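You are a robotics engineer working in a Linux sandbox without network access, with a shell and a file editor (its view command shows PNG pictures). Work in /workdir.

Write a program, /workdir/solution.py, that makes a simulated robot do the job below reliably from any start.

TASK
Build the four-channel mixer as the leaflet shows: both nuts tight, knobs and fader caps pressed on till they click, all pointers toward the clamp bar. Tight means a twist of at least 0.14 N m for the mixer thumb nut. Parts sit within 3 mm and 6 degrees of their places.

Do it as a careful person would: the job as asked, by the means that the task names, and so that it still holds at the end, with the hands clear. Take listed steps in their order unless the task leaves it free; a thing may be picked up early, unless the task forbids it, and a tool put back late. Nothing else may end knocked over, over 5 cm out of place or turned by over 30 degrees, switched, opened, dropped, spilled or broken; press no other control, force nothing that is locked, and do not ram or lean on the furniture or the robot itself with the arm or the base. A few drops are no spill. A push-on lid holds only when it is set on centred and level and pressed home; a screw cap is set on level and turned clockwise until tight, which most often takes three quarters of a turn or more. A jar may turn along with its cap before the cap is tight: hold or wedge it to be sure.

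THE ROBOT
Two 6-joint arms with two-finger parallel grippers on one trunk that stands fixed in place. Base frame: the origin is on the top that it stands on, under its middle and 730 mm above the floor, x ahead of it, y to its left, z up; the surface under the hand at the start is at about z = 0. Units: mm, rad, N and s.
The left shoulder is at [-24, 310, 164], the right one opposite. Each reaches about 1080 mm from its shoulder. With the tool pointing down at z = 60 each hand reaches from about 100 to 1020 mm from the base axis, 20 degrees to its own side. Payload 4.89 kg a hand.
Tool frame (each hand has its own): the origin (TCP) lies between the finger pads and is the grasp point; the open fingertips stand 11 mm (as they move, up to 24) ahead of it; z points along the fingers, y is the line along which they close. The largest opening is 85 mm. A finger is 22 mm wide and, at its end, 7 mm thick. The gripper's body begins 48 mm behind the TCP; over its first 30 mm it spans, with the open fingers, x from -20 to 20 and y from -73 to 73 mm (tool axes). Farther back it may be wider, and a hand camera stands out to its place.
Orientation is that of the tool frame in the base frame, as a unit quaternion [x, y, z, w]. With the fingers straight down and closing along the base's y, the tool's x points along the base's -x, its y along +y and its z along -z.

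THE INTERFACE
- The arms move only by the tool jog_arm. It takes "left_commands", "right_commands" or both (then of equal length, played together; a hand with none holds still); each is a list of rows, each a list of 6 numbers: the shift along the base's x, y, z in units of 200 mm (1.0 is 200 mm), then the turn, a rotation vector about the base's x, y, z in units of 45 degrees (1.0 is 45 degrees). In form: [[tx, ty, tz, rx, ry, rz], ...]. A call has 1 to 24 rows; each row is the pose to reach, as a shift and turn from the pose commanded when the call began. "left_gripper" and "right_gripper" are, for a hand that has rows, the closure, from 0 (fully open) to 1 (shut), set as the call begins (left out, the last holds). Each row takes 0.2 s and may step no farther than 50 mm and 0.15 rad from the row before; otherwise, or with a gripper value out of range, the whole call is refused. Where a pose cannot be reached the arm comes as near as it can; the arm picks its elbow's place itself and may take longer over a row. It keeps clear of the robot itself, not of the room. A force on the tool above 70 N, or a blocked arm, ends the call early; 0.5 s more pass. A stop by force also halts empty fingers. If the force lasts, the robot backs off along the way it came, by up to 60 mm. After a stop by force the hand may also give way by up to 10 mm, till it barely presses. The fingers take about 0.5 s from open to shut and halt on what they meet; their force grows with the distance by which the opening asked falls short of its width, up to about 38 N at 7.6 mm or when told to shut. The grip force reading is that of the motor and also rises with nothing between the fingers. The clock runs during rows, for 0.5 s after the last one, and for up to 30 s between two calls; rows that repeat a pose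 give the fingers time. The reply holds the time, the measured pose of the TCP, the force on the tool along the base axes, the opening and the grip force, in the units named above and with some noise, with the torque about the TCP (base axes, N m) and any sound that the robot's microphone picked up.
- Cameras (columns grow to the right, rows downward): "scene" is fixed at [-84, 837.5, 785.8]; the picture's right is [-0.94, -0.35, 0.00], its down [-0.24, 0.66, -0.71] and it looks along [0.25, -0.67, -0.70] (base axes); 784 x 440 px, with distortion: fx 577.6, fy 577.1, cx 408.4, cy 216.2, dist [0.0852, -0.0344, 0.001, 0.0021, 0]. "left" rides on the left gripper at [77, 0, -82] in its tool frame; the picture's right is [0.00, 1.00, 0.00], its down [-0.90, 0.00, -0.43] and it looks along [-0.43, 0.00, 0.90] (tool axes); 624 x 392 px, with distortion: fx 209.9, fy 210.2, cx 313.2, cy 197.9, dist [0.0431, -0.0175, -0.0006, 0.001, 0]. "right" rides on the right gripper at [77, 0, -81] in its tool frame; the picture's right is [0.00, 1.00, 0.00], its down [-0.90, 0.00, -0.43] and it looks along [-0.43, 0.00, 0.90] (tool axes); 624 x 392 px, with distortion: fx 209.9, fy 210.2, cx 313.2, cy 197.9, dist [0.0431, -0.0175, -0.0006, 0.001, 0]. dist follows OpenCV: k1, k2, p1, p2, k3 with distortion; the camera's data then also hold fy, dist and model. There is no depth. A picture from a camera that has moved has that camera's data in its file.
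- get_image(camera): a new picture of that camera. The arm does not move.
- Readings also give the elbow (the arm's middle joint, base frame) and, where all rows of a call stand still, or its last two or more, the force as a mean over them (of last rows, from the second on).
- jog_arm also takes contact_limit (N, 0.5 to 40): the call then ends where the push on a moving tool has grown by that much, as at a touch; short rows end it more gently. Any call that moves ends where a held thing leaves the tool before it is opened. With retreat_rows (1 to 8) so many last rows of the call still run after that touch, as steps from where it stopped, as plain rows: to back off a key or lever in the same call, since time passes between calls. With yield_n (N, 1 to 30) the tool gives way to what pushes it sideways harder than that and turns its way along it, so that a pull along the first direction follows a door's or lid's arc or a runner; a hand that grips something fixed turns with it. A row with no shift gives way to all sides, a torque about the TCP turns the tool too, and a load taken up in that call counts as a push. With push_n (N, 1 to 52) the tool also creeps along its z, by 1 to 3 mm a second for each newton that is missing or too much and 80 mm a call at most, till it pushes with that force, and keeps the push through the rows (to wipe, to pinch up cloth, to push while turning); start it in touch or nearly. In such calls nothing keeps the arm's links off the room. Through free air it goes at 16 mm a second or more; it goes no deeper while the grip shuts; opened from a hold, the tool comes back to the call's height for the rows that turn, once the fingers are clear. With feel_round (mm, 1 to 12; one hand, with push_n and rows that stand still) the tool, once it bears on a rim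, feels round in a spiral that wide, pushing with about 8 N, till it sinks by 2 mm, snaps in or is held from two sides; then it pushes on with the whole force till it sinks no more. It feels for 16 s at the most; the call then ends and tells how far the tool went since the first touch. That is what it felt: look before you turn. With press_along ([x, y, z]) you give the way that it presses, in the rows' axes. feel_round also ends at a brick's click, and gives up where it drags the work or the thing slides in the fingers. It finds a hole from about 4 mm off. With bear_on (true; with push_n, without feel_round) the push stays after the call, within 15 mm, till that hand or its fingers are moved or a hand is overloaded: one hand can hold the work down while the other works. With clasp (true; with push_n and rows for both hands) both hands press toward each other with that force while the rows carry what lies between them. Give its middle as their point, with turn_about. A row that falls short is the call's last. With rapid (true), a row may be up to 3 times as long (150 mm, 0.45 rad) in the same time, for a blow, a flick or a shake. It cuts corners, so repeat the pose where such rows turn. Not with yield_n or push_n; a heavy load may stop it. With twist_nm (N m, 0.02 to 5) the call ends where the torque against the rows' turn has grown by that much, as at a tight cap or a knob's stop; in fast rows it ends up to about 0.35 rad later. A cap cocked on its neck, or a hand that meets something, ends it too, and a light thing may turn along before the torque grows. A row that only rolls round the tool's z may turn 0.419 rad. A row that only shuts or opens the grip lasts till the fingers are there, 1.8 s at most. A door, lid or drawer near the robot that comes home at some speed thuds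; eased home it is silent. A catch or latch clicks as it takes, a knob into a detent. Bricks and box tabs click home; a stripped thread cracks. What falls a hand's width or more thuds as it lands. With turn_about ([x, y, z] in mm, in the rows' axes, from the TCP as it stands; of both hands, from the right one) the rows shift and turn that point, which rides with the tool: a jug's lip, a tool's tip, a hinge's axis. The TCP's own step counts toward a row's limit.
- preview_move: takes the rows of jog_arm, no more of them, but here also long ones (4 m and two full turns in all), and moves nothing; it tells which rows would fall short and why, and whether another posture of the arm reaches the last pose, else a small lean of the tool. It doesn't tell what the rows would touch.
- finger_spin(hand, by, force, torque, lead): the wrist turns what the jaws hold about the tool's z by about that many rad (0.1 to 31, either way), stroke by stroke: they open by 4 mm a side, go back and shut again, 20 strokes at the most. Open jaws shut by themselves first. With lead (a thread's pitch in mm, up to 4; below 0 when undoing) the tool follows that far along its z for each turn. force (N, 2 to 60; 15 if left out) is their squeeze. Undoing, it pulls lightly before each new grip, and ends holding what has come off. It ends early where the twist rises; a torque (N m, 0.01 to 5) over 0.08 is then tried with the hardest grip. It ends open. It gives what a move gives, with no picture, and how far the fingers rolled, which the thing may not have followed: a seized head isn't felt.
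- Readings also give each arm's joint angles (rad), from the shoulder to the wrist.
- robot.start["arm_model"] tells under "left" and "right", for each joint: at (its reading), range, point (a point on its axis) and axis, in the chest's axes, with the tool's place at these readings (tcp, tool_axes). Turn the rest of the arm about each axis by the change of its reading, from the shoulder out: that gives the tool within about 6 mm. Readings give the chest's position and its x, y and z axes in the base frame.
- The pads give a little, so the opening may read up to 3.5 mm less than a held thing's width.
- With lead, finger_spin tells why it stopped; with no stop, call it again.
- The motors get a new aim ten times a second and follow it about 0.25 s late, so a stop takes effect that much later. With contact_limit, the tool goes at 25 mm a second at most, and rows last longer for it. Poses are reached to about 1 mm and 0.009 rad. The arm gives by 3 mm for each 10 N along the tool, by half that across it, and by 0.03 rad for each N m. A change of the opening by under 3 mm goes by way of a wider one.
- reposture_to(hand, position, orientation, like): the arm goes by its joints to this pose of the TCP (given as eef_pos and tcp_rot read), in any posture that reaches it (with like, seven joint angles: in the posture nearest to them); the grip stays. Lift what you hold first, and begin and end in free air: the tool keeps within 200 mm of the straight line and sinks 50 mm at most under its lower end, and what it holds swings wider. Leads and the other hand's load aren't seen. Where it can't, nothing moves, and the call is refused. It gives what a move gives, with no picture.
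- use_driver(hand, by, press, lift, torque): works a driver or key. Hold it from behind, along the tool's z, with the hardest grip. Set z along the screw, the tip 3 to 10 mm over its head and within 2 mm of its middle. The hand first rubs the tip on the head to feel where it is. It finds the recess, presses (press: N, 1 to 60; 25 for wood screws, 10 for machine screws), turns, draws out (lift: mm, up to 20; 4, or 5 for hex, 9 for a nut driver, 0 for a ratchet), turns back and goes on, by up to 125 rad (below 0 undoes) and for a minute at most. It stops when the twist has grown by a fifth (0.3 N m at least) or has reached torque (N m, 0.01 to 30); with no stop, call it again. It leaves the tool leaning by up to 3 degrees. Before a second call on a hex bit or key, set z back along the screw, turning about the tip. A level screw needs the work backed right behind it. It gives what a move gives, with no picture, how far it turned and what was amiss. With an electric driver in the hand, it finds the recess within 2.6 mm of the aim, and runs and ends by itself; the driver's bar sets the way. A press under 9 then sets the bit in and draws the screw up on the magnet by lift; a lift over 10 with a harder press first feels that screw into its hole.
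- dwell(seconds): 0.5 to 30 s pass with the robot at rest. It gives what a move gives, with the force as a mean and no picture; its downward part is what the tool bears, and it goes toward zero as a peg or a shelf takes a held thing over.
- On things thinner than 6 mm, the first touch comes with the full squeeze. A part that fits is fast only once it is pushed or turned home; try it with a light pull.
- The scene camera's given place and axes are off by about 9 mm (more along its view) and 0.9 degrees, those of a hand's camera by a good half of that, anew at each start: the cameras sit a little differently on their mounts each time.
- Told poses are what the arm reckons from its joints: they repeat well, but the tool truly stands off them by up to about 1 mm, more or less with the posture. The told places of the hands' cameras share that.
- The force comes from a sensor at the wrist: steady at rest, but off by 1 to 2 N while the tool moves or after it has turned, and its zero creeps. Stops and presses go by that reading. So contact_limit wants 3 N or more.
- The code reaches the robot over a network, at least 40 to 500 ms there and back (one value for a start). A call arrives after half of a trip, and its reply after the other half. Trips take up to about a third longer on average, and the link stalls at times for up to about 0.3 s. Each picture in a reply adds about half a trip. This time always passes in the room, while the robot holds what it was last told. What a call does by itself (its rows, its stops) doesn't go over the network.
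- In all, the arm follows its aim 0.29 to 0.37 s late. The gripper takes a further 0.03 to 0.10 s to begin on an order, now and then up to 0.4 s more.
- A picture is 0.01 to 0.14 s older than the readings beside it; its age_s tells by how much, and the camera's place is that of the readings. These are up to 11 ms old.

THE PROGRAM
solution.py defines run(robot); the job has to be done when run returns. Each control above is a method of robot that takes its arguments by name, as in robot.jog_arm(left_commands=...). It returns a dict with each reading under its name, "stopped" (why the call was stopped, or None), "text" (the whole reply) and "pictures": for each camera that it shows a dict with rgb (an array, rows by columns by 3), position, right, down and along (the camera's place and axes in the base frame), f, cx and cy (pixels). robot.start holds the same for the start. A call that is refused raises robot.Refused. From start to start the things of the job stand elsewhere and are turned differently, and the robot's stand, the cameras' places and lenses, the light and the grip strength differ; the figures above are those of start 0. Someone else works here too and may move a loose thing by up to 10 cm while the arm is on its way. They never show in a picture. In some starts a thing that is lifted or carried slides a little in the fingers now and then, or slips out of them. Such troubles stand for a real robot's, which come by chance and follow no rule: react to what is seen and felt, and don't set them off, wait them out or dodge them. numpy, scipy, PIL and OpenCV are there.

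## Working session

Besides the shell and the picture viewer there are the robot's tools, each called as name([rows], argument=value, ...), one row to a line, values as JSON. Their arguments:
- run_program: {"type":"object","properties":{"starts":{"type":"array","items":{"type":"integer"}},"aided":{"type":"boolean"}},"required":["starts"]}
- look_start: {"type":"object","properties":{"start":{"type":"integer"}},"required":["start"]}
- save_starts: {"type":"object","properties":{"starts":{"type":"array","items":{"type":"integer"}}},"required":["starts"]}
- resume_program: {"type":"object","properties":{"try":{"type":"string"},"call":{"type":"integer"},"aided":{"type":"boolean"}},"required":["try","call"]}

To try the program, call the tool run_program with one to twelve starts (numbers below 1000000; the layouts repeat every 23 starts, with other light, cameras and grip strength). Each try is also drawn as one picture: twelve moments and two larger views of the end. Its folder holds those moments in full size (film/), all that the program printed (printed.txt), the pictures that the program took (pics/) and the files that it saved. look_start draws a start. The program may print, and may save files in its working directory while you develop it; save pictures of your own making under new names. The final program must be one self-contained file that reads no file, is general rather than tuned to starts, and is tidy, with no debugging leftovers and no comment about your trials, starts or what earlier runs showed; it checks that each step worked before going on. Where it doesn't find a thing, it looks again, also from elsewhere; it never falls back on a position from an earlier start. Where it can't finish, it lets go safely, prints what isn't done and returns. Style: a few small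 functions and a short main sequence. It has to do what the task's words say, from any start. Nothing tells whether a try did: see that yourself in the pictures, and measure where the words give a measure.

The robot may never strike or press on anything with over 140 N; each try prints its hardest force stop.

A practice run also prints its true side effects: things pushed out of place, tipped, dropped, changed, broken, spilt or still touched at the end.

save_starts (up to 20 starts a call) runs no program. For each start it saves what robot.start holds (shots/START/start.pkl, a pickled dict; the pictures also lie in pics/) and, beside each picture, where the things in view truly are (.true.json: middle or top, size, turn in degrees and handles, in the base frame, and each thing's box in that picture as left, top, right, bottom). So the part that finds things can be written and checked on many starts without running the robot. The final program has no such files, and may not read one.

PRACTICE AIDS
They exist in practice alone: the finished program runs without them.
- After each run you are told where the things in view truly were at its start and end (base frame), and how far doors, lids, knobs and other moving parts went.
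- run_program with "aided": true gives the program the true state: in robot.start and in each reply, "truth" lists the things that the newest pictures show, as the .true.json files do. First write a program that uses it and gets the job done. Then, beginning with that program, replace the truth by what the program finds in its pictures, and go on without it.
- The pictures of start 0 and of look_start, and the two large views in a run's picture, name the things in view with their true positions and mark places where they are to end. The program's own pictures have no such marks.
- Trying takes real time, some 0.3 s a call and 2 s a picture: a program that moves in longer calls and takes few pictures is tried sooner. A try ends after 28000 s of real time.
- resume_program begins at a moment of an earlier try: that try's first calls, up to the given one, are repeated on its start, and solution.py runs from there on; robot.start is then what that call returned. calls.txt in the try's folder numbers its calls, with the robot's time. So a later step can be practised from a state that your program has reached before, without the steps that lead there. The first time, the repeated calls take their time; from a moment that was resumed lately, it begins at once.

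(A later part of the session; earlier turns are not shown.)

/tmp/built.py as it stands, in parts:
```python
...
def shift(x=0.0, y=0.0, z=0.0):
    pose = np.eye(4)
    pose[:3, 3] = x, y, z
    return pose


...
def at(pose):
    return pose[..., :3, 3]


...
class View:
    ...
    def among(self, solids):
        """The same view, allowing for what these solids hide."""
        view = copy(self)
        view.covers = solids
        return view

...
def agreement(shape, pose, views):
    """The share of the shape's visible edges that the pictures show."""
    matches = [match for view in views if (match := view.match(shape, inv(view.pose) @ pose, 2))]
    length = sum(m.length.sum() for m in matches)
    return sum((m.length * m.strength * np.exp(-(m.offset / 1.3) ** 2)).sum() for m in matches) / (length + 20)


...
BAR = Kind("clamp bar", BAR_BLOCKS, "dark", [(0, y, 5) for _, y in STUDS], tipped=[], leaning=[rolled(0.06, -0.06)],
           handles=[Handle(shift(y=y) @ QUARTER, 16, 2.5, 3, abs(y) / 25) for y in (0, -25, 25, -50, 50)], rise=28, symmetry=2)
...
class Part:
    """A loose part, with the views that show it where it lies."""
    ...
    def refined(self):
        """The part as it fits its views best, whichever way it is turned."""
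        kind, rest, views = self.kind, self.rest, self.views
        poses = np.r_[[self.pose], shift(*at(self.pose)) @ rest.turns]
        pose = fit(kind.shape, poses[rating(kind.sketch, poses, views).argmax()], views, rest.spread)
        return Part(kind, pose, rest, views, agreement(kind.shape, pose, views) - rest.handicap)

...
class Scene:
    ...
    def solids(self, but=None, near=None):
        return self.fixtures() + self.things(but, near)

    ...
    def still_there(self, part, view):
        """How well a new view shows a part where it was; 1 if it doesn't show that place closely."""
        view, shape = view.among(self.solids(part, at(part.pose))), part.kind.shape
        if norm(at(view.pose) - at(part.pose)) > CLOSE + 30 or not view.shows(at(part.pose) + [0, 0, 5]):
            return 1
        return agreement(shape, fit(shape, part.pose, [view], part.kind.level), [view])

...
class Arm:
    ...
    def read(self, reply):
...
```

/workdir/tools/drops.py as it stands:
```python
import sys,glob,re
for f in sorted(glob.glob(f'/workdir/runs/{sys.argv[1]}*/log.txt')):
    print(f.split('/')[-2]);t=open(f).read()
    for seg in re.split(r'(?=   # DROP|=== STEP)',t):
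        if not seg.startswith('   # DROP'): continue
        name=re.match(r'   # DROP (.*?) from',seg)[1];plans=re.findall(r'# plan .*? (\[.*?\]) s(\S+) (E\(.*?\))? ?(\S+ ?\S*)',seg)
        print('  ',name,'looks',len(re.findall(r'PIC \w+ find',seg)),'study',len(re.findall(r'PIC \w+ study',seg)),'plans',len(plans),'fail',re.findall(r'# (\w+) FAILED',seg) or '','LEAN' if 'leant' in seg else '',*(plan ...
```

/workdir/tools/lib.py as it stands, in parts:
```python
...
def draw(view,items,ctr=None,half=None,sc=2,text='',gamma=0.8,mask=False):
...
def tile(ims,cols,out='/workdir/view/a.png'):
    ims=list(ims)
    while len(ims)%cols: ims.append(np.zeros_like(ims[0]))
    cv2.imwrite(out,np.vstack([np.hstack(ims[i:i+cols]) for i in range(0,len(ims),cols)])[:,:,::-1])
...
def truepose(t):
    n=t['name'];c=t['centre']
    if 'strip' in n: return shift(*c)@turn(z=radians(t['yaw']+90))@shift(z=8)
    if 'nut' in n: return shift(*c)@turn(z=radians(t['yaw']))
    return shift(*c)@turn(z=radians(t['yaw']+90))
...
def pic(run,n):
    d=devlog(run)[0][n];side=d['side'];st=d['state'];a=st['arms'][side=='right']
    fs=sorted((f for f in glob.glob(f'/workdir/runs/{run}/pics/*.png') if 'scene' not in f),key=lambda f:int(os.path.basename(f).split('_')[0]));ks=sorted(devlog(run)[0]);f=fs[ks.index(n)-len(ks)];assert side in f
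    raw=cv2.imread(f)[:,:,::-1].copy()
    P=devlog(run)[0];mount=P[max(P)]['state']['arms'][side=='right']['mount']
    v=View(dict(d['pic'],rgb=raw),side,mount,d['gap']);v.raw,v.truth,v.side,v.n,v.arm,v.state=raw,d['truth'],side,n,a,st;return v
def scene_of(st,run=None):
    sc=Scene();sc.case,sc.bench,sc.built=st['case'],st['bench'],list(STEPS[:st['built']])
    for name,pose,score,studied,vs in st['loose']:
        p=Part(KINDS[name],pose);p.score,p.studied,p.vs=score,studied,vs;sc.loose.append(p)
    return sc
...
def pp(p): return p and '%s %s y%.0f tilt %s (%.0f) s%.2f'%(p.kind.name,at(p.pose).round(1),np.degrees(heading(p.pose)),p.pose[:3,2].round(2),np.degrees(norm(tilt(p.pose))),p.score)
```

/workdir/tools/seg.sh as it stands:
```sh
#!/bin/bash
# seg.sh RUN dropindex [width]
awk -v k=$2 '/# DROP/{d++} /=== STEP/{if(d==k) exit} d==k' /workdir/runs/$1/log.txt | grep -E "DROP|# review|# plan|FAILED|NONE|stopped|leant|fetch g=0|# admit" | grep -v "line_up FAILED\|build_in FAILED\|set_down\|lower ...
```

run_program(starts=[25,52,26,35], aided=true)

```text
start 25: the program ran to its end; ended at 1704 s after 840 calls; force stops 0; side effects: none; picture: runs/032_start25/film.png
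truly, at the start (base frame, mm): red channel strip middle [293.0, 331.0, 35.0], turned -88.0 degrees; yellow channel strip middle [107.0, 91.0, 26.0], turned 17.0 degrees; green channel strip middle [311.0, 481.0, 31.0], turned -15.0 degrees; blue channel strip middle [293.0, 263.0, 35.0], turned -92.0 degrees; clamp bar middle [217.0, -230.0, 14.0], turned -90.0 degrees; mixer thumb nut middle [181.0, -377.0, 7.0], turned -35.0 degrees; mixer thumb nut middle [303.0, -419.0, 7.0], turned 113.0 degrees; red mixer knob middle [405.0, -252.0, 9.0], turned 69.0 degrees; red mixer knob middle [341.0, -202.0, 18.0], turned 82.0 degrees; yellow mixer knob middle [433.0, 7.0, 9.0], turned -151.0 degrees; green mixer knob middle [149.0, -77.0, 9.0], turned 66.0 degrees; green mixer knob middle [133.0, -235.0, 9.0], turned -92.0 degrees; blue mixer knob middle [474.0, -21.0, 9.0], turned 166.0 degrees; blue mixer knob middle [368.0, -386.0, 8.0], turned 0.0 degrees; fader cap middle [266.0, -333.0, 16.0], turned -172.0 degrees; fader cap middle [96.0, -103.0, 7.0], turned -126.0 degrees
truly, at the end (base frame, mm): red channel strip middle [292.0, 90.0, 46.0], turned -90.0 degrees; yellow channel strip middle [292.0, 52.0, 46.0], turned -90.0 degrees; green channel strip middle [292.0, 14.0, 46.0], turned -90.0 degrees; blue channel strip middle [292.0, -24.0, 46.0], turned -90.0 degrees; clamp bar middle [351.0, 33.0, 59.0], turned -90.0 degrees; mixer thumb nut middle [352.0, 128.0, 71.0], turned 36.0 degrees; mixer thumb nut middle [352.0, -64.0, 71.0], turned 66.0 degrees; red mixer knob middle [291.0, 90.0, 63.0], turned -89.0 degrees; red mixer knob middle [324.0, 90.0, 63.0], turned -88.0 degrees; yellow mixer knob middle [324.0, 52.0, 63.0], turned -91.0 degrees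; yellow mixer knob middle [291.0, 52.0, 63.0], turned -91.0 degrees; green mixer knob middle [324.0, 14.0, 63.0], turned -89.0 degrees; green mixer knob middle [291.0, 14.0, 63.0], turned -90.0 degrees; blue mixer knob middle [324.0, -24.0, 63.0], turned -90.0 degrees; blue mixer knob middle [291.0, -24.0, 63.0], turned -88.0 degrees; fader cap middle [256.0, 90.0, 62.0], turned -89.0 degrees
The yellow strip has slipped out of the left hand.
The blue strip has slipped out of the left hand.
The mixer is built.
calls 826 clock 1703.9 cpu 476 MB 444

start 52: the program ran to its end; ended at 2396 s after 1051 calls; force stops 0; side effects: none; picture: runs/032_start52/film.png
truly, at the start (base frame, mm): red channel strip middle [255.0, 324.0, 35.0], turned 141.0 degrees; yellow channel strip middle [293.0, 95.0, 35.0], turned -91.0 degrees; green channel strip middle [359.0, 363.0, 32.0], turned 5.0 degrees; blue channel strip middle [293.0, 163.0, 35.0], turned -92.0 degrees; clamp bar middle [233.0, -393.0, 14.0], turned 94.0 degrees; mixer thumb nut middle [182.0, -418.0, 10.0], turned -98.0 degrees; mixer thumb nut middle [290.0, -520.0, 7.0], turned -170.0 degrees; red mixer knob middle [160.0, -216.0, 9.0], turned 43.0 degrees; red mixer knob middle [461.0, -167.0, 9.0], turned 69.0 degrees; yellow mixer knob middle [480.0, -479.0, 9.0], turned 163.0 degrees; yellow mixer knob middle [425.0, -213.0, 9.0], turned 150.0 degrees; green mixer knob middle [84.0, -211.0, 9.0], turned 39.0 degrees; green mixer knob middle [406.0, -400.0, 9.0], turned -14.0 degrees; blue mixer knob middle [457.0, -399.0, 9.0], turned 23.0 degrees; blue mixer knob middle [346.0, -501.0, 9.0], turned 15.0 degrees; fader cap middle [440.0, -327.0, 7.0], turned -157.0 degrees
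truly, at the end (base frame, mm): red channel strip middle [293.0, -11.0, 46.0], turned -90.0 degrees; yellow channel strip middle [293.0, -49.0, 46.0], turned -90.0 degrees; green channel strip middle [293.0, -88.0, 46.0], turned -90.0 degrees; blue channel strip middle [292.0, -125.0, 46.0], turned -90.0 degrees; clamp bar middle [353.0, -68.0, 59.0], turned 90.0 degrees; mixer thumb nut middle [353.0, 27.0, 71.0], turned 113.0 degrees; mixer thumb nut middle [352.0, -165.0, 71.0], turned 165.0 degrees; red mixer knob middle [292.0, -11.0, 63.0], turned -91.0 degrees; red mixer knob middle [325.0, -11.0, 63.0], turned -89.0 degrees; yellow mixer knob middle [325.0, -49.0, 63.0], turned -90.0 degrees; yellow mixer knob middle [292.0, -49.0, 63.0], turned -91.0 degrees; green mixer knob middle [312.0, -74.0, 62.0], turned -30.0 degrees; green mixer knob middle [325.0, -88.0, 63.0], turned -95.0 degrees; blue mixer knob middle [457.0, -399.0, 9.0], turned 23.0 degrees; blue mixer knob middle [346.0, -501.0, 9.0], turned 15.0 degrees; fader cap middle [440.0, -327.0, 7.0], turned -157.0 degrees
truly, parts that move: sliding door slides from 0 (shut) to 970 (open) mm: 970 at the start, 970 to 970 on the way, 970 at the end
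Stopped: no loose green knob is in sight.
Not done: green knob (fast, but not seen to sit right), green knob, blue knob, blue knob, fader cap, fader cap, fader cap, fader cap.
calls 1041 clock 2395.4 cpu 630 MB 588

start 26: the program ran to its end; ended at 3214 s after 480 calls; force stops 0; side effects: none; picture: runs/032_start26/film.png
truly, at the start (base frame, mm): red channel strip middle [293.0, 331.0, 35.0], turned -88.0 degrees; yellow channel strip middle [462.0, -36.0, 26.0], turned 173.0 degrees; green channel strip middle [208.0, 479.0, 26.0], turned 75.0 degrees; blue channel strip middle [293.0, 263.0, 35.0], turned -92.0 degrees; clamp bar middle [144.0, -285.0, 11.0], turned 168.0 degrees; mixer thumb nut middle [362.0, -436.0, 7.0], turned -176.0 degrees; mixer thumb nut middle [411.0, -149.0, 7.0], turned -16.0 degrees; red mixer knob middle [438.0, -208.0, 9.0], turned 160.0 degrees; red mixer knob middle [322.0, -227.0, 18.0], turned -121.0 degrees; yellow mixer knob middle [475.0, -223.0, 9.0], turned -32.0 degrees; yellow mixer knob middle [95.0, -91.0, 9.0], turned -89.0 degrees; green mixer knob middle [395.0, -348.0, 18.0], turned 98.0 degrees; green mixer knob middle [289.0, -405.0, 9.0], turned 72.0 degrees; blue mixer knob middle [174.0, -164.0, 9.0], turned 125.0 degrees; blue mixer knob middle [141.0, 114.0, 9.0], turned -129.0 degrees; fader cap middle [125.0, -233.0, 7.0], turned -82.0 degrees
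truly, at the end (base frame, mm): red channel strip middle [293.0, 89.0, 46.0], turned -90.0 degrees; yellow channel strip middle [293.0, 51.0, 46.0], turned -90.0 degrees; green channel strip middle [293.0, 13.0, 46.0], turned -90.0 degrees; blue channel strip middle [293.0, -25.0, 46.0], turned -90.0 degrees; clamp bar middle [269.0, -236.0, 14.0], turned -64.0 degrees; mixer thumb nut middle [362.0, -436.0, 7.0], turned -176.0 degrees; mixer thumb nut middle [411.0, -149.0, 7.0], turned -16.0 degrees; red mixer knob middle [438.0, -208.0, 9.0], turned 160.0 degrees; red mixer knob middle [322.0, -227.0, 18.0], turned -121.0 degrees; yellow mixer knob middle [475.0, -223.0, 9.0], turned -32.0 degrees; yellow mixer knob middle [95.0, -91.0, 9.0], turned -89.0 degrees; green mixer knob middle [395.0, -348.0, 18.0], turned 98.0 degrees; green mixer knob middle [289.0, -405.0, 9.0], turned 72.0 degrees; blue mixer knob middle [174.0, -164.0, 9.0], turned 125.0 degrees; blue mixer knob middle [141.0, 114.0, 9.0], turned -129.0 degrees; fader cap middle [125.0, -233.0, 7.0], turned -82.0 degrees
Stopped: dev time limit.
Not done: clamp bar, thumb nut, thumb nut, red knob, red knob, yellow knob, yellow knob, green knob, green knob, blue knob, blue knob, fader cap, fader cap, fader cap, fader cap.
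calls 475 clock 3213.6 cpu 2745 MB 709

start 35: the program ran to its end; ended at 3208 s after 642 calls; force stops 0; side effects: none; picture: runs/032_start35/film.png
truly, at the start (base frame, mm): red channel strip middle [293.0, 331.0, 35.0], turned -88.0 degrees; yellow channel strip middle [293.0, 195.0, 35.0], turned -91.0 degrees; green channel strip middle [331.0, 528.0, 26.0], turned 145.0 degrees; blue channel strip middle [178.0, 267.0, 33.0], turned -82.0 degrees; clamp bar middle [217.0, -230.0, 14.0], turned -90.0 degrees; mixer thumb nut middle [388.0, -234.0, 16.0], turned -178.0 degrees; mixer thumb nut middle [444.0, -102.0, 7.0], turned -109.0 degrees; red mixer knob middle [471.0, -265.0, 9.0], turned 149.0 degrees; red mixer knob middle [431.0, -212.0, 9.0], turned -57.0 degrees; yellow mixer knob middle [108.0, 64.0, 9.0], turned -92.0 degrees; yellow mixer knob middle [477.0, -308.0, 9.0], turned -174.0 degrees; green mixer knob middle [452.0, -21.0, 9.0], turned 37.0 degrees; green mixer knob middle [490.0, -52.0, 9.0], turned -43.0 degrees; blue mixer knob middle [441.0, -351.0, 9.0], turned -50.0 degrees; blue mixer knob middle [132.0, -181.0, 9.0], turned 113.0 degrees; fader cap middle [428.0, -423.0, 7.0], turned -14.0 degrees
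truly, at the end (base frame, mm): red channel strip middle [293.0, 88.0, 46.0], turned -90.0 degrees; yellow channel strip middle [293.0, 50.0, 46.0], turned -90.0 degrees; green channel strip middle [292.0, 12.0, 46.0], turned -90.0 degrees; blue channel strip middle [292.0, -26.0, 46.0], turned -91.0 degrees; clamp bar middle [352.0, 30.0, 59.0], turned -91.0 degrees; mixer thumb nut middle [353.0, 126.0, 71.0], turned 149.0 degrees; mixer thumb nut middle [352.0, -66.0, 71.0], turned -131.0 degrees; red mixer knob middle [292.0, 88.0, 63.0], turned -90.0 degrees; red mixer knob middle [325.0, 88.0, 63.0], turned -91.0 degrees; yellow mixer knob middle [204.0, 99.0, 17.0], turned -163.0 degrees; yellow mixer knob middle [477.0, -308.0, 9.0], turned -174.0 degrees; green mixer knob middle [452.0, -21.0, 9.0], turned 37.0 degrees; green mixer knob middle [490.0, -52.0, 9.0], turned -43.0 degrees; blue mixer knob middle [441.0, -351.0, 9.0], turned -50.0 degrees; blue mixer knob middle [132.0, -181.0, 9.0], turned 113.0 degrees; fader cap middle [428.0, -423.0, 7.0], turned -14.0 degrees
The green strip has slipped out of the right hand.
Stopped: dev time limit.
Not done: yellow knob, yellow knob, green knob, green knob, blue knob, blue knob, fader cap, fader cap, fader cap, fader cap.
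calls 633 clock 3208.3 cpu 2259 MB 537
```

```bash
cd /workdir && python tools/drops.py 032 | cut -c1-190
```

```text
032_start25
   red strip looks 1 study 3 plans 1 fail ['line_up', 'sits_right', 'build_in']  [287.7 89.0 71.5 y-0 t15] 0.67 E(-1.3 -0.1 0.8 y-0.3 T15) left w37
   green strip looks 4 study 4 plans 3 fail ['line_up', 'build_in']  [322.5 181.9 27.6 y3 t84] 0.60 E(-0.9 -0.1 -0.3 y0.0 T83) left w8
   blue strip looks 2 study 2 plans 3 fail ['line_up', 'build_in', 'fetch']  [318.8 -53.7 72.0 y52 t83] 0.59 E(0.6 -0.8 -1.0 y0.0 T83) left w8
   clamp bar looks 1 study 0 plans 1 fail   [243.1 -202.8 14.0 y155 t0] 0.76 E(0.1 0.2 -0.0 y-0.7 T0) right w16
   thumb nut looks 1 study 0 plans 2 fail   [271.4 -301.0 16.0 y164 t0] 0.63 E(-0.6 0.0 -0.0 y-0.7 T0) right w21.3
   thumb nut looks 1 study 0 plans 1 fail ['screw_on']  [230.5 -222.4 16.0 y140 t0] 0.64 E(-0.5 -0.4 -0.0 y3.5 T0) right w21.3
   red knob looks 1 study 0 plans 1 fail ['line_up', 'build_in']  [300.3 -176.5 17.5 y159 t0] 0.66 E(-0.7 -0.5 -0.5 y-0.3 T0) right w15.2
   green knob looks 4 study 0 plans 2 fail ['line_up', 'build_in']  [323.5 12.4 50.8 y-24 t15] 0.61 E(far) NOPLAN (8s
   green knob looks 1 study 2 plans 2 fail   [316.2 -163.0 16.8 y69 t90] 0.68 E(0.2 -1.0 -0.2 y0.0 T90) right w15.2
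   blue knob looks 1 study 4 plans 2 fail   [279.7 -211.7 16.8 y-161 t90] 0.69 E(-1.3 -1.7 -0.2 y0.0 T88) right w15.2
   fader cap looks 1 study 0 plans 1 fail ['line_up', 'build_in']  [303.1 -117.1 16.0 y109 t0] 0.63 E(-0.9 -1.1 0.0 y-0.4 T0) right w12
   fader cap looks 4 study 2 plans 3 fail ['line_up', 'build_in']  [254.8 34.5 59.8 y-176 t90] 0.65 E(far) right w20
   fader cap looks 1 study 2 plans 1 fail ['line_up', 'build_in']  [282.1 -62.4 61.0 y9 t0] 0.68 E(far) right w12
   fader cap looks 1 study 5 plans 3 fail   [281.5 -104.5 14.8 y-92 t90] 0.62 E(far) right w14
032_start26
   red strip looks 1 study 0 plans 1 fail ['line_up', 'build_in']  [293.0 206.2 43.0 y3 t0] 0.77 E(-0.0 0.2 0.0 y0.0 T0) left w37
   yellow strip looks 1 study 0 plans 1 fail   [293.5 -147.4 43.0 y180 t0] 0.74 E(0.5 -0.4 -0.0 y-0.1 T0) right w37
   green strip looks 1 study 2 plans 1 fail   [263.9 -22.2 86.8 y35 t4] 0.65 E(0.9 0.2 0.8 y0.5 T4) left w37
   blue strip looks 1 study 2 plans 2 fail ['line_up', 'build_in']  [300.0 -59.7 73.1 y2 t77] 0.60 E(-0.3 0.1 0.3 y0.0 T77) left w8
   clamp bar looks 115 study 6 plans 12 fail ['fetch', 'fetch', 'fetch', 'fetch', 'fetch', 'fetch', 'fetch']  [179.3 -243.3 10.5 y116 t7] 0.66 E(-0.7 0.7 -2.5 y0.0 T175) right w16
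032_start35
   red strip looks 1 study 2 plans 2 fail ['line_up', 'build_in']  [292.3 102.2 78.5 y-4 t47] 0.58 E(-0.0 0.4 1.0 y0.0 T43) left w37
   yellow strip looks 1 study 2 plans 1 fail ['line_up', 'build_in']  [293.8 129.2 88.0 y1 t0] 0.62 E(0.8 0.2 0.0 y-0.3 T0) left w37
   green strip looks 1 study 4 plans 3 fail ['line_up', 'build_in', 'lay_in']  [270.2 222.3 27.6 y4 t84] 0.59 E(0.6 0.2 -0.3 y0.0 T83) left w8
   blue strip looks 1 study 0 plans 1 fail   [277.5 260.5 43.0 y-60 t0] 0.73 E(0.5 0.5 0.0 y-0.2 T0) left w37
   clamp bar looks 1 study 0 plans 1 fail   [346.9 -163.1 14.0 y-55 t0] 0.70 E(-0.1 -0.1 -0.0 y0.6 T0) right w16
   thumb nut looks 1 study 0 plans 1 fail ['line_up', 'build_in']  [452.9 -102.8 7.0 y-131 t0] 0.63 E(-1.1 0.2 -0.0 y3.2 T0) right w21.3
   thumb nut looks 0 study 2 plans 2 fail ['line_up', 'sits_right', 'build_in', 'fetch']  [353.4 124.7 76.1 y67 t0] 0.69 E(0.4 -0.3 0.1 y-4.4 T0) left w21.3
   red knob looks 1 study 0 plans 1 fail ['line_up', 'build_in']  [313.7 -139.3 17.5 y-92 t0] 0.68 E(-0.3 0.7 -0.5 y1.5 T0) right w15.2
   yellow knob looks 2 study 0 plans 1 fail ['line_up', 'build_in']  [476.5 -307.6 8.5 y-85 t0] 0.67 E(-0.5 0.4 -0.5 y-1.0 T0) right w15.2
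032_start52
   red strip looks 1 study 4 plans 4 fail ['line_up', 'build_in', 'fetch']  [135.2 -17.7 18.6 y-81 t84] 0.56 E(-0.9 0.6 -0.3 y0.0 T83) left w8
   yellow strip looks 1 study 2 plans 2 fail ['line_up', 'build_in']  [292.7 -62.5 69.5 y0 t50] 0.66 E(-0.3 0.6 0.4 y0.0 T50) right w8
   green strip looks 1 study 0 plans 1 fail   [146.4 78.2 34.0 y87 t0] 0.86 E(-1.6 1.2 0.0 y0.1 T0) left w37
   clamp bar looks 1 study 0 plans 1 fail   [294.2 -304.3 14.0 y147 t0] 0.78 E(0.2 -0.3 -0.0 y0.3 T0) right w16
   thumb nut looks 1 study 0 plans 2 fail   [304.2 -390.1 16.0 y139 t0] 0.66 E(0.2 -0.1 -0.0 y1.8 T0) right w21.3
   thumb nut looks 18 study 4 plans 3 fail   [304.9 -309.4 19.8 y-115 t90] 0.66 E(-0.1 -0.4 -0.2 y0.0 T90) right w21.3
   red knob looks 2 study 0 plans 3 fail ['fetch']  [460.3 -166.3 8.5 y159 t0] 0.67 E(-0.7 0.7 -0.5 y0.4 T0) right w15.2
   yellow knob looks 1 study 0 plans 2 fail ['line_up', 'build_in']  [480.4 -478.4 8.5 y-113 t0] 0.62 E(far) right w15.2
   yellow knob looks 1 study 0 plans 1 fail   [362.9 -221.3 17.5 y-83 t0] 0.67 E(-0.1 -0.3 -0.5 y0.4 T0) right w15.2
   green knob looks 7 study 2 plans 3 fail ['line_up', 'build_in', 'fetch', 'sits_right']  [309.0 -68.4 61.8 y108 t90] 0.67 E(-0.0 0.6 -0.2 y0.0 T90) right w15.2
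```

```bash
cd /workdir && tools/seg.sh 032_start26 5 200 | head -70; echo ------; tools/seg.sh 032_start52 10 200 | head -40
```

```text
   # DROP clamp bar from [206.3 -260.2 122.8 y31 t30] TRUE [([180.0, -244.0, 13.0], 175)]
   # admit clamp bar [179.3 -243.3 10.5 y116 t7] s0.66 E(-0.7 0.7 -2.5 y0.0 T175) 
   # plan clamp bar [179.3 -243.3 10.5 y116 t7] s0.66 E(-0.7 0.7 -2.5 y0.0 T175) right w16 o22 c2.0 [184.4 -243.4 33.2 y27 t27] -> [268.1 -235.9 13.9 y-154 t0] 
   # admit clamp bar [179.7 -243.8 13.2 y-65 t5] s0.74 E(-0.3 0.2 0.2 y0.0 T175) 
181 397s r fetch g=0.0 n=1 [183.8 -242.9 36.7 y26 t26] gap 16.1 F[-0.1, 0.2, 0.0] 
   # plan clamp bar [268.7 -235.8 13.9 y-154 t0] s1.00 E(0.7 0.2 -21.1 y0.0 T180) right w16 o28 c0.8 [268.8 -235.7 36.4 y116 t0] -> place 
   rev False missing ['clamp bar'] (11s cpu)
   # fetch FAILED (11s cpu)
   # route NONE [338.2 -299.8 95.8 y0 t0] -> [269.1 -235.8 160.0 y-175 t0] 
   # admit clamp bar [351.4 31.0 61.5 y1 t10] s0.39 E(far) 
   # admit clamp bar [397.9 21.8 81.0 y-180 t8] s0.46 E(far) 
   rev False  (56s cpu)
   # admit clamp bar [279.2 -227.2 24.8 y29 t2] s0.52 E(10.2 8.8 10.8 y0.0 T180) 
   rev False  (33s cpu)
   # plan clamp bar [279.2 -227.2 24.8 y29 t2] s0.52 E(10.2 8.8 10.8 y0.0 T180) right w16 o28 c0.7 [278.6 -226.6 47.2 y-61 t2] -> place 
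   # admit clamp bar [269.4 -236.8 14.8 y26 t1] s0.59 E(0.4 -0.8 0.8 y0.0 T180) 
   rev False  
   # fetch FAILED 
   # plan clamp bar [269.4 -236.8 14.8 y26 t1] s0.59 E(0.4 -0.8 0.8 y0.0 T180) right w16 o28 c0.5 [269.4 -237.0 37.3 y-64 t1] -> place 
   # admit clamp bar [269.4 -236.7 14.5 y26 t4] s0.59 E(0.4 -0.7 0.5 y0.0 T180) 
   rev False  (4s cpu)
   # fetch FAILED (4s cpu)
   # plan clamp bar [269.4 -236.7 14.5 y26 t4] s0.59 E(0.4 -0.7 0.5 y0.0 T180) right w16 o28 c1.0 [268.1 -237.4 36.9 y-64 t4] -> place 
   rev False missing ['clamp bar'] (10s cpu)
   # fetch FAILED (10s cpu)
   # admit clamp bar [251.3 109.0 38.9 y85 t7] s0.51 E(far) 
   # plan clamp bar [251.3 109.0 38.9 y85 t7] s0.51 E(far) right w16 o28 c3.2 [196.4 112.2 56.1 y-5 t7] -> [268.1 -235.9 13.9 y-154 t0] (3s cpu)
   rev False missing ['clamp bar'] (21s cpu)
   # fetch FAILED (21s cpu)
   # route NONE [196.4 109.3 159.7 y116 t0] -> [195.9 109.4 160.0 y-125 t0] 
   # admit clamp bar [222.4 43.0 30.3 y-179 t11] s0.44 E(far) 
   # plan clamp bar [222.4 43.0 30.3 y-179 t11] s0.44 E(far) NOPLAN (7s cpu)
   # admit clamp bar [214.4 46.6 61.3 y0 t13] s0.47 E(far) 
   rev False missing ['clamp bar'] (50s cpu)
   # admit clamp bar [398.1 -18.2 23.6 y-2 t16] s0.46 E(far) 
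   rev False missing ['clamp bar'] (37s cpu)
   # route NONE [396.2 -129.8 59.5 y-150 t26] -> [396.2 -129.8 160.0 y-150 t0] 
   # admit clamp bar [351.2 31.4 51.5 y-0 t3] s0.47 E(far) 
   # plan clamp bar [351.2 31.4 51.5 y-0 t3] s0.47 E(far) NOPLAN (7s cpu)
   # admit clamp bar [378.3 17.1 20.3 y-177 t7] s0.45 E(far) 
   # plan clamp bar [378.3 17.1 20.3 y-177 t7] s0.45 E(far) NOPLAN (6s cpu)
   # admit clamp bar [218.5 -4.2 52.9 y-1 t14] s0.59 E(far) 
   # admit clamp bar [220.1 2.2 46.4 y-1 t14] s0.51 E(far) 
   # admit clamp bar [218.1 -11.6 54.3 y-1 t16] s0.52 E(far) 
   rev False missing ['clamp bar'] (46s cpu)
   # admit clamp bar [269.1 -235.2 15.2 y26 t5] s0.47 E(0.1 0.8 1.2 y0.0 T180) 
   # plan clamp bar [269.1 -235.2 15.2 y26 t5] s0.47 E(0.1 0.8 1.2 y0.0 T180) right w16 o28 c1.2 [270.8 -234.4 37.6 y-64 t5] -> place 
   # admit clamp bar [178.1 -65.7 13.8 y29 t3] s0.47 E(far) 
   rev False  (9s cpu)
   # fetch FAILED (9s cpu)
   # plan clamp bar [178.1 -65.7 13.8 y29 t3] s0.47 E(far) right w16 o28 c1.5 [165.8 -45.1 37.3 y-61 t3] -> [268.5 -236.8 13.9 y17 t0] (4s cpu)
   # admit clamp bar [214.6 5.2 59.3 y5 t132] s0.48 E(far) 
   # fetch FAILED 
   # admit clamp bar [231.4 24.4 50.8 y174 t7] s0.42 E(far) 
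   # plan clamp bar [231.4 24.4 50.8 y174 t7] s0.42 E(far) NOPLAN (5s cpu)
   # admit clamp bar [318.6 104.6 51.6 y-47 t40] s0.43 E(far) 
------
   # DROP green knob from [298.7 -79.2 109.8 y38 t0] TRUE [([309.0, -69.0, 62.0], 90)]
   # admit green knob [309.2 -68.7 61.8 y-116 t90] s0.49 E(0.2 0.3 -0.2 y0.0 T90) 
   # admit green knob [309.2 -68.6 61.8 y109 t90] s0.59 E(0.2 0.4 -0.2 y0.0 T90) 
   # admit green knob [309.0 -68.4 61.8 y108 t90] s0.67 E(-0.0 0.6 -0.2 y0.0 T90) 
   # plan green knob [309.0 -68.4 61.8 y108 t90] s0.67 E(-0.0 0.6 -0.2 y0.0 T90) right w15.2 o21.2 c4.4 [303.6 -73.1 88.3 y41 t15] -> [318.9 -260.4 17.2 y37 t90] (24s cpu)
   # admit green knob [309.2 -68.4 61.8 y109 t90] s0.68 E(0.2 0.6 -0.2 y0.0 T90) 
552 1338s r fetch g=0.0 n=1 [303.6 -72.8 93.6 y42 t15] gap 0.0 F[-0.7, 0.1, 10.3] 
   # fetch FAILED 
   # admit green knob [323.4 -87.2 50.0 y-127 t15] s0.53 E(9.4 -15.2 -12.0 y0.0 T90) 
   # plan green knob [405.9 -399.6 8.5 y72 t0] s0.62 E(far) right w15.2 o27.2 c1.0 [411.9 -399.2 31.4 y5 t0] -> [318.9 -260.4 17.7 y60 t0] 
   # admit green knob [406.4 -399.8 8.5 y74 t0] s0.59 E(0.4 0.2 -0.5 y-1.6 T0) 
569 1373s r fetch g=0.0 n=1 [412.8 -399.6 31.7 y7 t1] gap 15.1 F[0.1, 0.6, 0.8] 
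   # plan green knob [318.7 -260.2 17.7 y62 t0] s1.00 E(0.7 0.8 -19.3 y0.4 T0) right w15.2 o27.2 c0.4 [318.6 -260.1 40.6 y40 t0] -> place 
   # admit green knob [318.6 -260.2 17.7 y61 t0] s0.72 E(0.6 0.8 -0.3 y-1.4 T0) 
580 1389s r fetch g=0.0 n=1 [318.7 -259.8 40.5 y38 t0] gap 15.1 F[-0.6, 0.1, 0.1] 
   # sits_right FAILED 
```

```bash
cd /workdir && grep -n "=== STEP" runs/032_start35/log.txt; awk '/=== STEP 9/{f=1} f' runs/032_start35/log.txt | grep -E "#|PIC" | cut -c1-190 | head -60
```

```text
59:=== STEP 0 red strip call 39 t 56.7
135:=== STEP 1 yellow strip call 83 t 227.1
188:=== STEP 2 green strip call 112 t 289.0
288:=== STEP 3 blue strip call 171 t 436.8
331:=== STEP 4 clamp bar call 196 t 489.2
679:=== STEP 5 thumb nut call 452 t 2703.1
749:=== STEP 6 thumb nut call 502 t 2897.5
845:=== STEP 7 red knob call 567 t 3094.4
871:=== STEP 8 red knob call 581 t 3116.7
932:=== STEP 9 yellow knob call 617 t 3175.1
   # plan yellow knob [107.8 64.4 8.5 y-2 t0] s0.70 E(-0.2 0.4 -0.5 y0.4 T0) right w15.2 o27.2 c0.6 [107.8 64.4 31.4 y-159 t0] -> place 
619 PIC right fetch>come_down
   # admit yellow knob [107.5 64.0 8.5 y-4 t0] s0.69 E(-0.5 -0.0 -0.5 y-1.7 T0) 
   # review yellow knob [107.8 64.4 8.5 y-2 t0] s0.70 E(-0.2 0.4 -0.5 y0.4 T0) -> True missing [] 
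   # fetch OK 
   # DROP yellow knob from [150.7 61.2 131.1 y-161 t14] TRUE [([204.0, 99.0, 17.0], 90), ([477.0, -308.0, 9.0], 0)]
   # line_up FAILED 
   # build_in FAILED 
629 PIC right find
631 PIC right find
   # admit yellow knob [203.2 99.3 16.8 y129 t90] s0.50 E(-0.8 0.3 -0.2 y0.0 T90) 
   # plan yellow knob [476.5 -307.6 8.5 y-85 t0] s0.67 E(-0.5 0.4 -0.5 y-1.0 T0) right w15.2 o27.2 c1.2 [470.8 -305.8 30.7 y-17 t15] -> [355.6 -145.4 17.7 y-75 t0] 
```

```bash
cd /workdir && sed -n '1,59p' runs/032_start35/log.txt | grep -E "PIC|survey" | cut -c1-120 | grep -v "n=" | tr '\n' ';'; echo; sed -n '331,679p' runs/032_start35/log.txt | grep -E "# (admit|plan|review)|PIC.*(come_down|study)" | cut -c1-150 | head -60; echo; awk '/=== STEP 4/{f=1} f' runs/032_start26/log.txt | grep -E "PIC.*(come_down|set_down)|# review" | cut -c1-150 | head -20
```

```text
5 PIC left find_case;7 PIC left survey>calibrate;9 PIC left survey>calibrate;11 PIC left survey>calibrate;13 PIC left survey>calibrate;15 PIC left survey;17 PIC left survey;19 PIC left survey;22 PIC right survey>calibrate;24 PIC right survey>calibrate;26 PIC right survey>calibrate;28 PIC right survey>calibrate;30 PIC right survey;32 PIC right survey;34 PIC right survey;36 PIC right survey;38 PIC right survey;   # survey missing ['clamp bar'] (85s cpu);
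   # plan clamp bar [217.6 -220.3 19.4 y0 t3] s0.47 E(0.6 9.7 5.4 y0.1 T0) right w16 o28 c1.0 [216.9 -215.3 41.2 y90 t13] -> [282.2 -187.8 14.1 y-71 t
199 PIC right fetch>come_down
   # admit clamp bar [216.7 -324.9 14.0 y180 t0] s0.46 E(far) 
   # review clamp bar [217.6 -220.3 19.4 y0 t3] s0.47 E(0.6 9.7 5.4 y0.1 T0) -> False missing [] (9s cpu)
   # plan clamp bar [216.7 -324.9 14.0 y180 t0] s0.46 E(far) right w16 o28 c2.2 [216.8 -317.4 39.0 y90 t30] -> [300.3 -189.5 14.1 y106 t0] 
201 PIC right fetch>come_down
   # admit clamp bar [216.7 -124.1 16.9 y0 t2] s0.38 E(far) 
   # review clamp bar [216.7 -324.9 14.0 y180 t0] s0.46 E(far) -> True missing [] 
   # plan clamp bar [216.7 -124.1 16.9 y-180 t2] s0.38 E(far) right w16 o28 c0.6 [217.6 -124.2 39.3 y90 t2] -> place 
203 PIC right fetch>come_down
   # admit clamp bar [217.1 -230.4 17.0 y0 t2] s0.68 E(0.1 -0.4 3.0 y0.1 T0) 
   # review clamp bar [216.7 -124.1 16.9 y-180 t2] s0.38 E(far) -> False missing [] (3s cpu)
   # plan clamp bar [217.1 -230.4 17.0 y0 t2] s0.68 E(0.1 -0.4 3.0 y0.1 T0) right w16 o28 c1.0 [216.6 -229.9 40.2 y90 t16] -> [282.2 -187.8 14.1 y-71 
205 PIC right fetch>come_down
   # review clamp bar [217.1 -230.4 17.0 y0 t2] s0.68 E(0.1 -0.4 3.0 y0.1 T0) -> False missing ['clamp bar'] (12s cpu)
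   # admit clamp bar [217.0 -228.8 17.3 y180 t3] s0.73 E(0.0 1.2 3.3 y-0.0 T0) 
   # plan clamp bar [217.0 -228.8 17.3 y180 t3] s0.73 E(0.0 1.2 3.3 y-0.0 T0) right w16 o28 c1.0 [215.9 -229.4 40.5 y90 t14] -> [165.4 17.5 4.8 y177 t
209 PIC right fetch>come_down
   # admit clamp bar [216.9 -228.3 32.4 y180 t9] s0.45 E(-0.1 1.7 18.4 y-0.1 T0) 
   # review clamp bar [217.0 -228.8 17.3 y180 t3] s0.73 E(0.0 1.2 3.3 y-0.0 T0) -> False missing [] (10s cpu)
   # plan clamp bar [216.9 -228.3 32.4 y180 t9] s0.45 E(-0.1 1.7 18.4 y-0.1 T0) right w16 o28 c0.5 [217.1 -225.9 54.7 y90 t6] -> [165.4 17.5 4.8 y177 
211 PIC right fetch>come_down
   # admit clamp bar [216.8 -229.0 31.2 y180 t9] s0.45 E(-0.2 1.0 17.2 y-0.1 T0) 
   # review clamp bar [216.9 -228.3 32.4 y180 t9] s0.45 E(-0.1 1.7 18.4 y-0.1 T0) -> True missing [] 
   # admit clamp bar [367.6 66.9 37.0 y-162 t133] s0.44 E(far) 
   # admit clamp bar [216.8 -230.3 15.1 y-180 t2] s0.56 E(-0.2 -0.3 1.1 y0.0 T0) 
   # plan clamp bar [216.8 -230.3 15.1 y-180 t2] s0.56 E(-0.2 -0.3 1.1 y0.0 T0) right w16 o28 c1.6 [216.2 -230.5 39.8 y-90 t14] -> [165.4 17.5 4.8 y17
286 PIC right fetch>come_down
   # admit clamp bar [216.8 -140.2 15.2 y0 t6] s0.50 E(far) 
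   # review clamp bar [216.8 -230.3 15.1 y-180 t2] s0.56 E(-0.2 -0.3 1.1 y0.0 T0) -> False missing [] (13s cpu)
   # plan clamp bar [216.8 -140.2 15.2 y0 t6] s0.50 E(far) right w16 o28 c1.2 [214.5 -140.6 37.5 y-90 t6] -> place 
288 PIC right fetch>come_down
   # admit clamp bar [229.4 58.8 94.0 y-1 t13] s0.56 E(far) 
   # review clamp bar [216.8 -140.2 15.2 y0 t6] s0.50 E(far) -> False missing [] (5s cpu)
290 PIC right study
   # review clamp bar [229.4 58.8 94.0 y-1 t13] s0.56 E(far) -> False missing ['clamp bar'] (28s cpu)
   # admit clamp bar [377.4 28.2 14.0 y0 t0] s0.41 E(far) 
   # plan clamp bar [377.4 28.2 14.0 y0 t0] s0.41 E(far) NOPLAN (5s cpu)
   # admit clamp bar [216.7 -230.5 17.8 y-0 t9] s0.59 E(-0.3 -0.5 3.8 y-0.3 T0) 
   # plan clamp bar [216.7 -230.5 17.8 y-0 t9] s0.59 E(-0.3 -0.5 3.8 y-0.3 T0) right w16 o28 c1.8 [213.1 -228.5 42.1 y89 t21] -> [282.2 -187.8 14.1 y-
338 PIC right fetch>come_down
   # review clamp bar [216.7 -230.5 17.8 y-0 t9] s0.59 E(-0.3 -0.5 3.8 y-0.3 T0) -> False missing ['clamp bar'] (13s cpu)
   # admit clamp bar [326.8 -75.9 16.6 y90 t11] s0.41 E(far) 
   # plan clamp bar [326.8 -75.9 16.6 y90 t11] s0.41 E(far) right w16 o28 c5.1 [383.1 -80.4 39.4 y0 t11] -> [300.3 -189.5 14.1 y106 t0] 
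380 PIC right fetch>come_down
   # review clamp bar [326.8 -75.9 16.6 y90 t11] s0.41 E(far) -> False missing ['clamp bar'] (36s cpu)
   # admit clamp bar [221.7 -230.8 19.6 y-4 t4] s0.52 E(4.7 -0.8 5.6 y-3.7 T0) 
   # plan clamp bar [221.7 -230.8 19.6 y-4 t4] s0.52 E(4.7 -0.8 5.6 y-3.7 T0) right w16 o28 c1.2 [221.7 -226.5 41.6 y-94 t11] -> [163.9 28.5 4.7 y-3 t
386 PIC right fetch>come_down
   # admit clamp bar [217.1 -230.4 14.9 y-0 t7] s0.56 E(0.1 -0.4 0.9 y-0.2 T0) 
   # review clamp bar [221.7 -230.8 19.6 y-4 t4] s0.52 E(4.7 -0.8 5.6 y-3.7 T0) -> False missing [] (4s cpu)
   # plan clamp bar [217.1 -230.4 14.9 y-0 t7] s0.56 E(0.1 -0.4 0.9 y-0.2 T0) right w16 o28 c1.9 [214.0 -230.2 40.8 y-91 t15] -> [163.9 28.5 4.7 y-3 t
388 PIC right fetch>come_down
   # review clamp bar [217.1 -230.4 14.9 y-0 t7] s0.56 E(0.1 -0.4 0.9 y-0.2 T0) -> False missing ['clamp bar'] (14s cpu)
   # admit clamp bar [114.4 -12.3 87.0 y-88 t19] s0.50 E(far) 
406 PIC right study
   # admit clamp bar [282.5 -3.9 53.7 y1 t4] s0.52 E(far) 
   # review clamp bar [114.4 -12.3 87.0 y-88 t19] s0.50 E(far) -> False missing [] (9s cpu)
   # plan clamp bar [282.5 -3.9 53.7 y1 t4] s0.52 E(far) right w16 o28 c3.3 [282.5 25.0 81.4 y-89 t4] -> [163.9 28.5 4.7 y-3 t0] (4s cpu)
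408 PIC right fetch>come_down

167 PIC right fetch>come_down
   # review clamp bar [143.7 -285.5 10.8 y78 t3] s0.59 E(-0.3 -0.5 -0.2 y0.4 T3) -> True missing [] 
178 PIC right fetch>come_down
   # review clamp bar [179.3 -243.3 10.5 y116 t7] s0.66 E(-0.7 0.7 -2.5 y0.0 T175) -> True missing [] 
184 PIC right set_down
189 PIC right fetch>come_down
   # review clamp bar [268.7 -235.8 13.9 y-154 t0] s1.00 E(-0.3 0.2 -0.1 y0.0 T180) -> False missing ['clamp bar'] (11s cpu)
   # review clamp bar [351.4 31.0 61.5 y1 t10] s0.39 E(far) -> False missing [] (56s cpu)
   # review clamp bar [397.9 21.8 81.0 y-180 t8] s0.46 E(far) -> False missing [] (33s cpu)
251 PIC right fetch>come_down
   # review clamp bar [279.2 -227.2 24.8 y29 t2] s0.52 E(10.2 8.8 10.8 y0.0 T180) -> False missing [] 
253 PIC right fetch>come_down
   # review clamp bar [269.4 -236.8 14.8 y26 t1] s0.59 E(0.4 -0.8 0.8 y0.0 T180) -> False missing [] (4s cpu)
255 PIC right fetch>come_down
   # review clamp bar [269.4 -236.7 14.5 y26 t4] s0.59 E(0.4 -0.7 0.5 y0.0 T180) -> False missing ['clamp bar'] (10s cpu)
291 PIC right fetch>come_down
   # review clamp bar [251.3 109.0 38.9 y85 t7] s0.51 E(far) -> False missing ['clamp bar'] (21s cpu)
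   # review clamp bar [214.4 46.6 61.3 y0 t13] s0.47 E(far) -> False missing ['clamp bar'] (50s cpu)
   # review clamp bar [398.1 -18.2 23.6 y-2 t16] s0.46 E(far) -> False missing ['clamp bar'] (37s cpu)
   # review clamp bar [218.1 -11.6 54.3 y-1 t16] s0.52 E(far) -> False missing ['clamp bar'] (46s cpu)
```

```bash
cd /workdir && cat > /tmp/t.py <<'E'
exec(open('/workdir/tools/lib.py').read())
ims=[]
for run,n in (('032_start35',205),('032_start26',189),('032_start35',34),('032_start26',253)):
    v=pic(run,n);s=scene_of(v.state)
    t=[t for t in v.truth if 'bar' in t['name']]
    P=truepose(t[0]) if t else shift(217,-230,14)
    p=Part(BAR,P)
    s.loose=[q for q in s.loose if q.kind is not BAR]
    w=v.among(s.solids(p,at(P)))
    print(run,n,t and t[0]['centre'],s.still_there(p,v),agreement(BAR.shape,P,[v]),agreement(BAR.shape,P,[w]),pp(Part(BAR,P,None,[v]).refined()))
    ims.append(draw(v,[(BAR.shape,P)],sc=1.25,text=f'{run} {n}'))
tile(ims,2)
E
python /tmp/t.py
```

```text
032_start35 205 [217.0, -230.0, 14.0] 0.7150929669621297 0.6231708792933295 0.6231708792933295 clamp bar [ 216.9 -229.1   14. ] y-0 tilt [-0.  0.  1.] (0) s0.72
032_start26 189 [269.0, -236.0, 14.0] 0.6459472236489466 0.541045360910417 0.541045360910417 clamp bar [ 268.7 -236.    14. ] y26 tilt [-0.  0.  1.] (0) s0.65
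032_start35 34 [217.0, -230.0, 14.0] 1 0.7486785218808079 0.7486785218808079 clamp bar [ 216.7 -229.7   14. ] y-180 tilt [0. 0. 1.] (0) s0.78
032_start26 253 [269.0, -236.0, 14.0] 0.7698774406833692 0.3695035445294276 0.3695035445294276 clamp bar [ 269.  -236.7   14. ] y26 tilt [-0.  0.  1.] (0) s0.77
```

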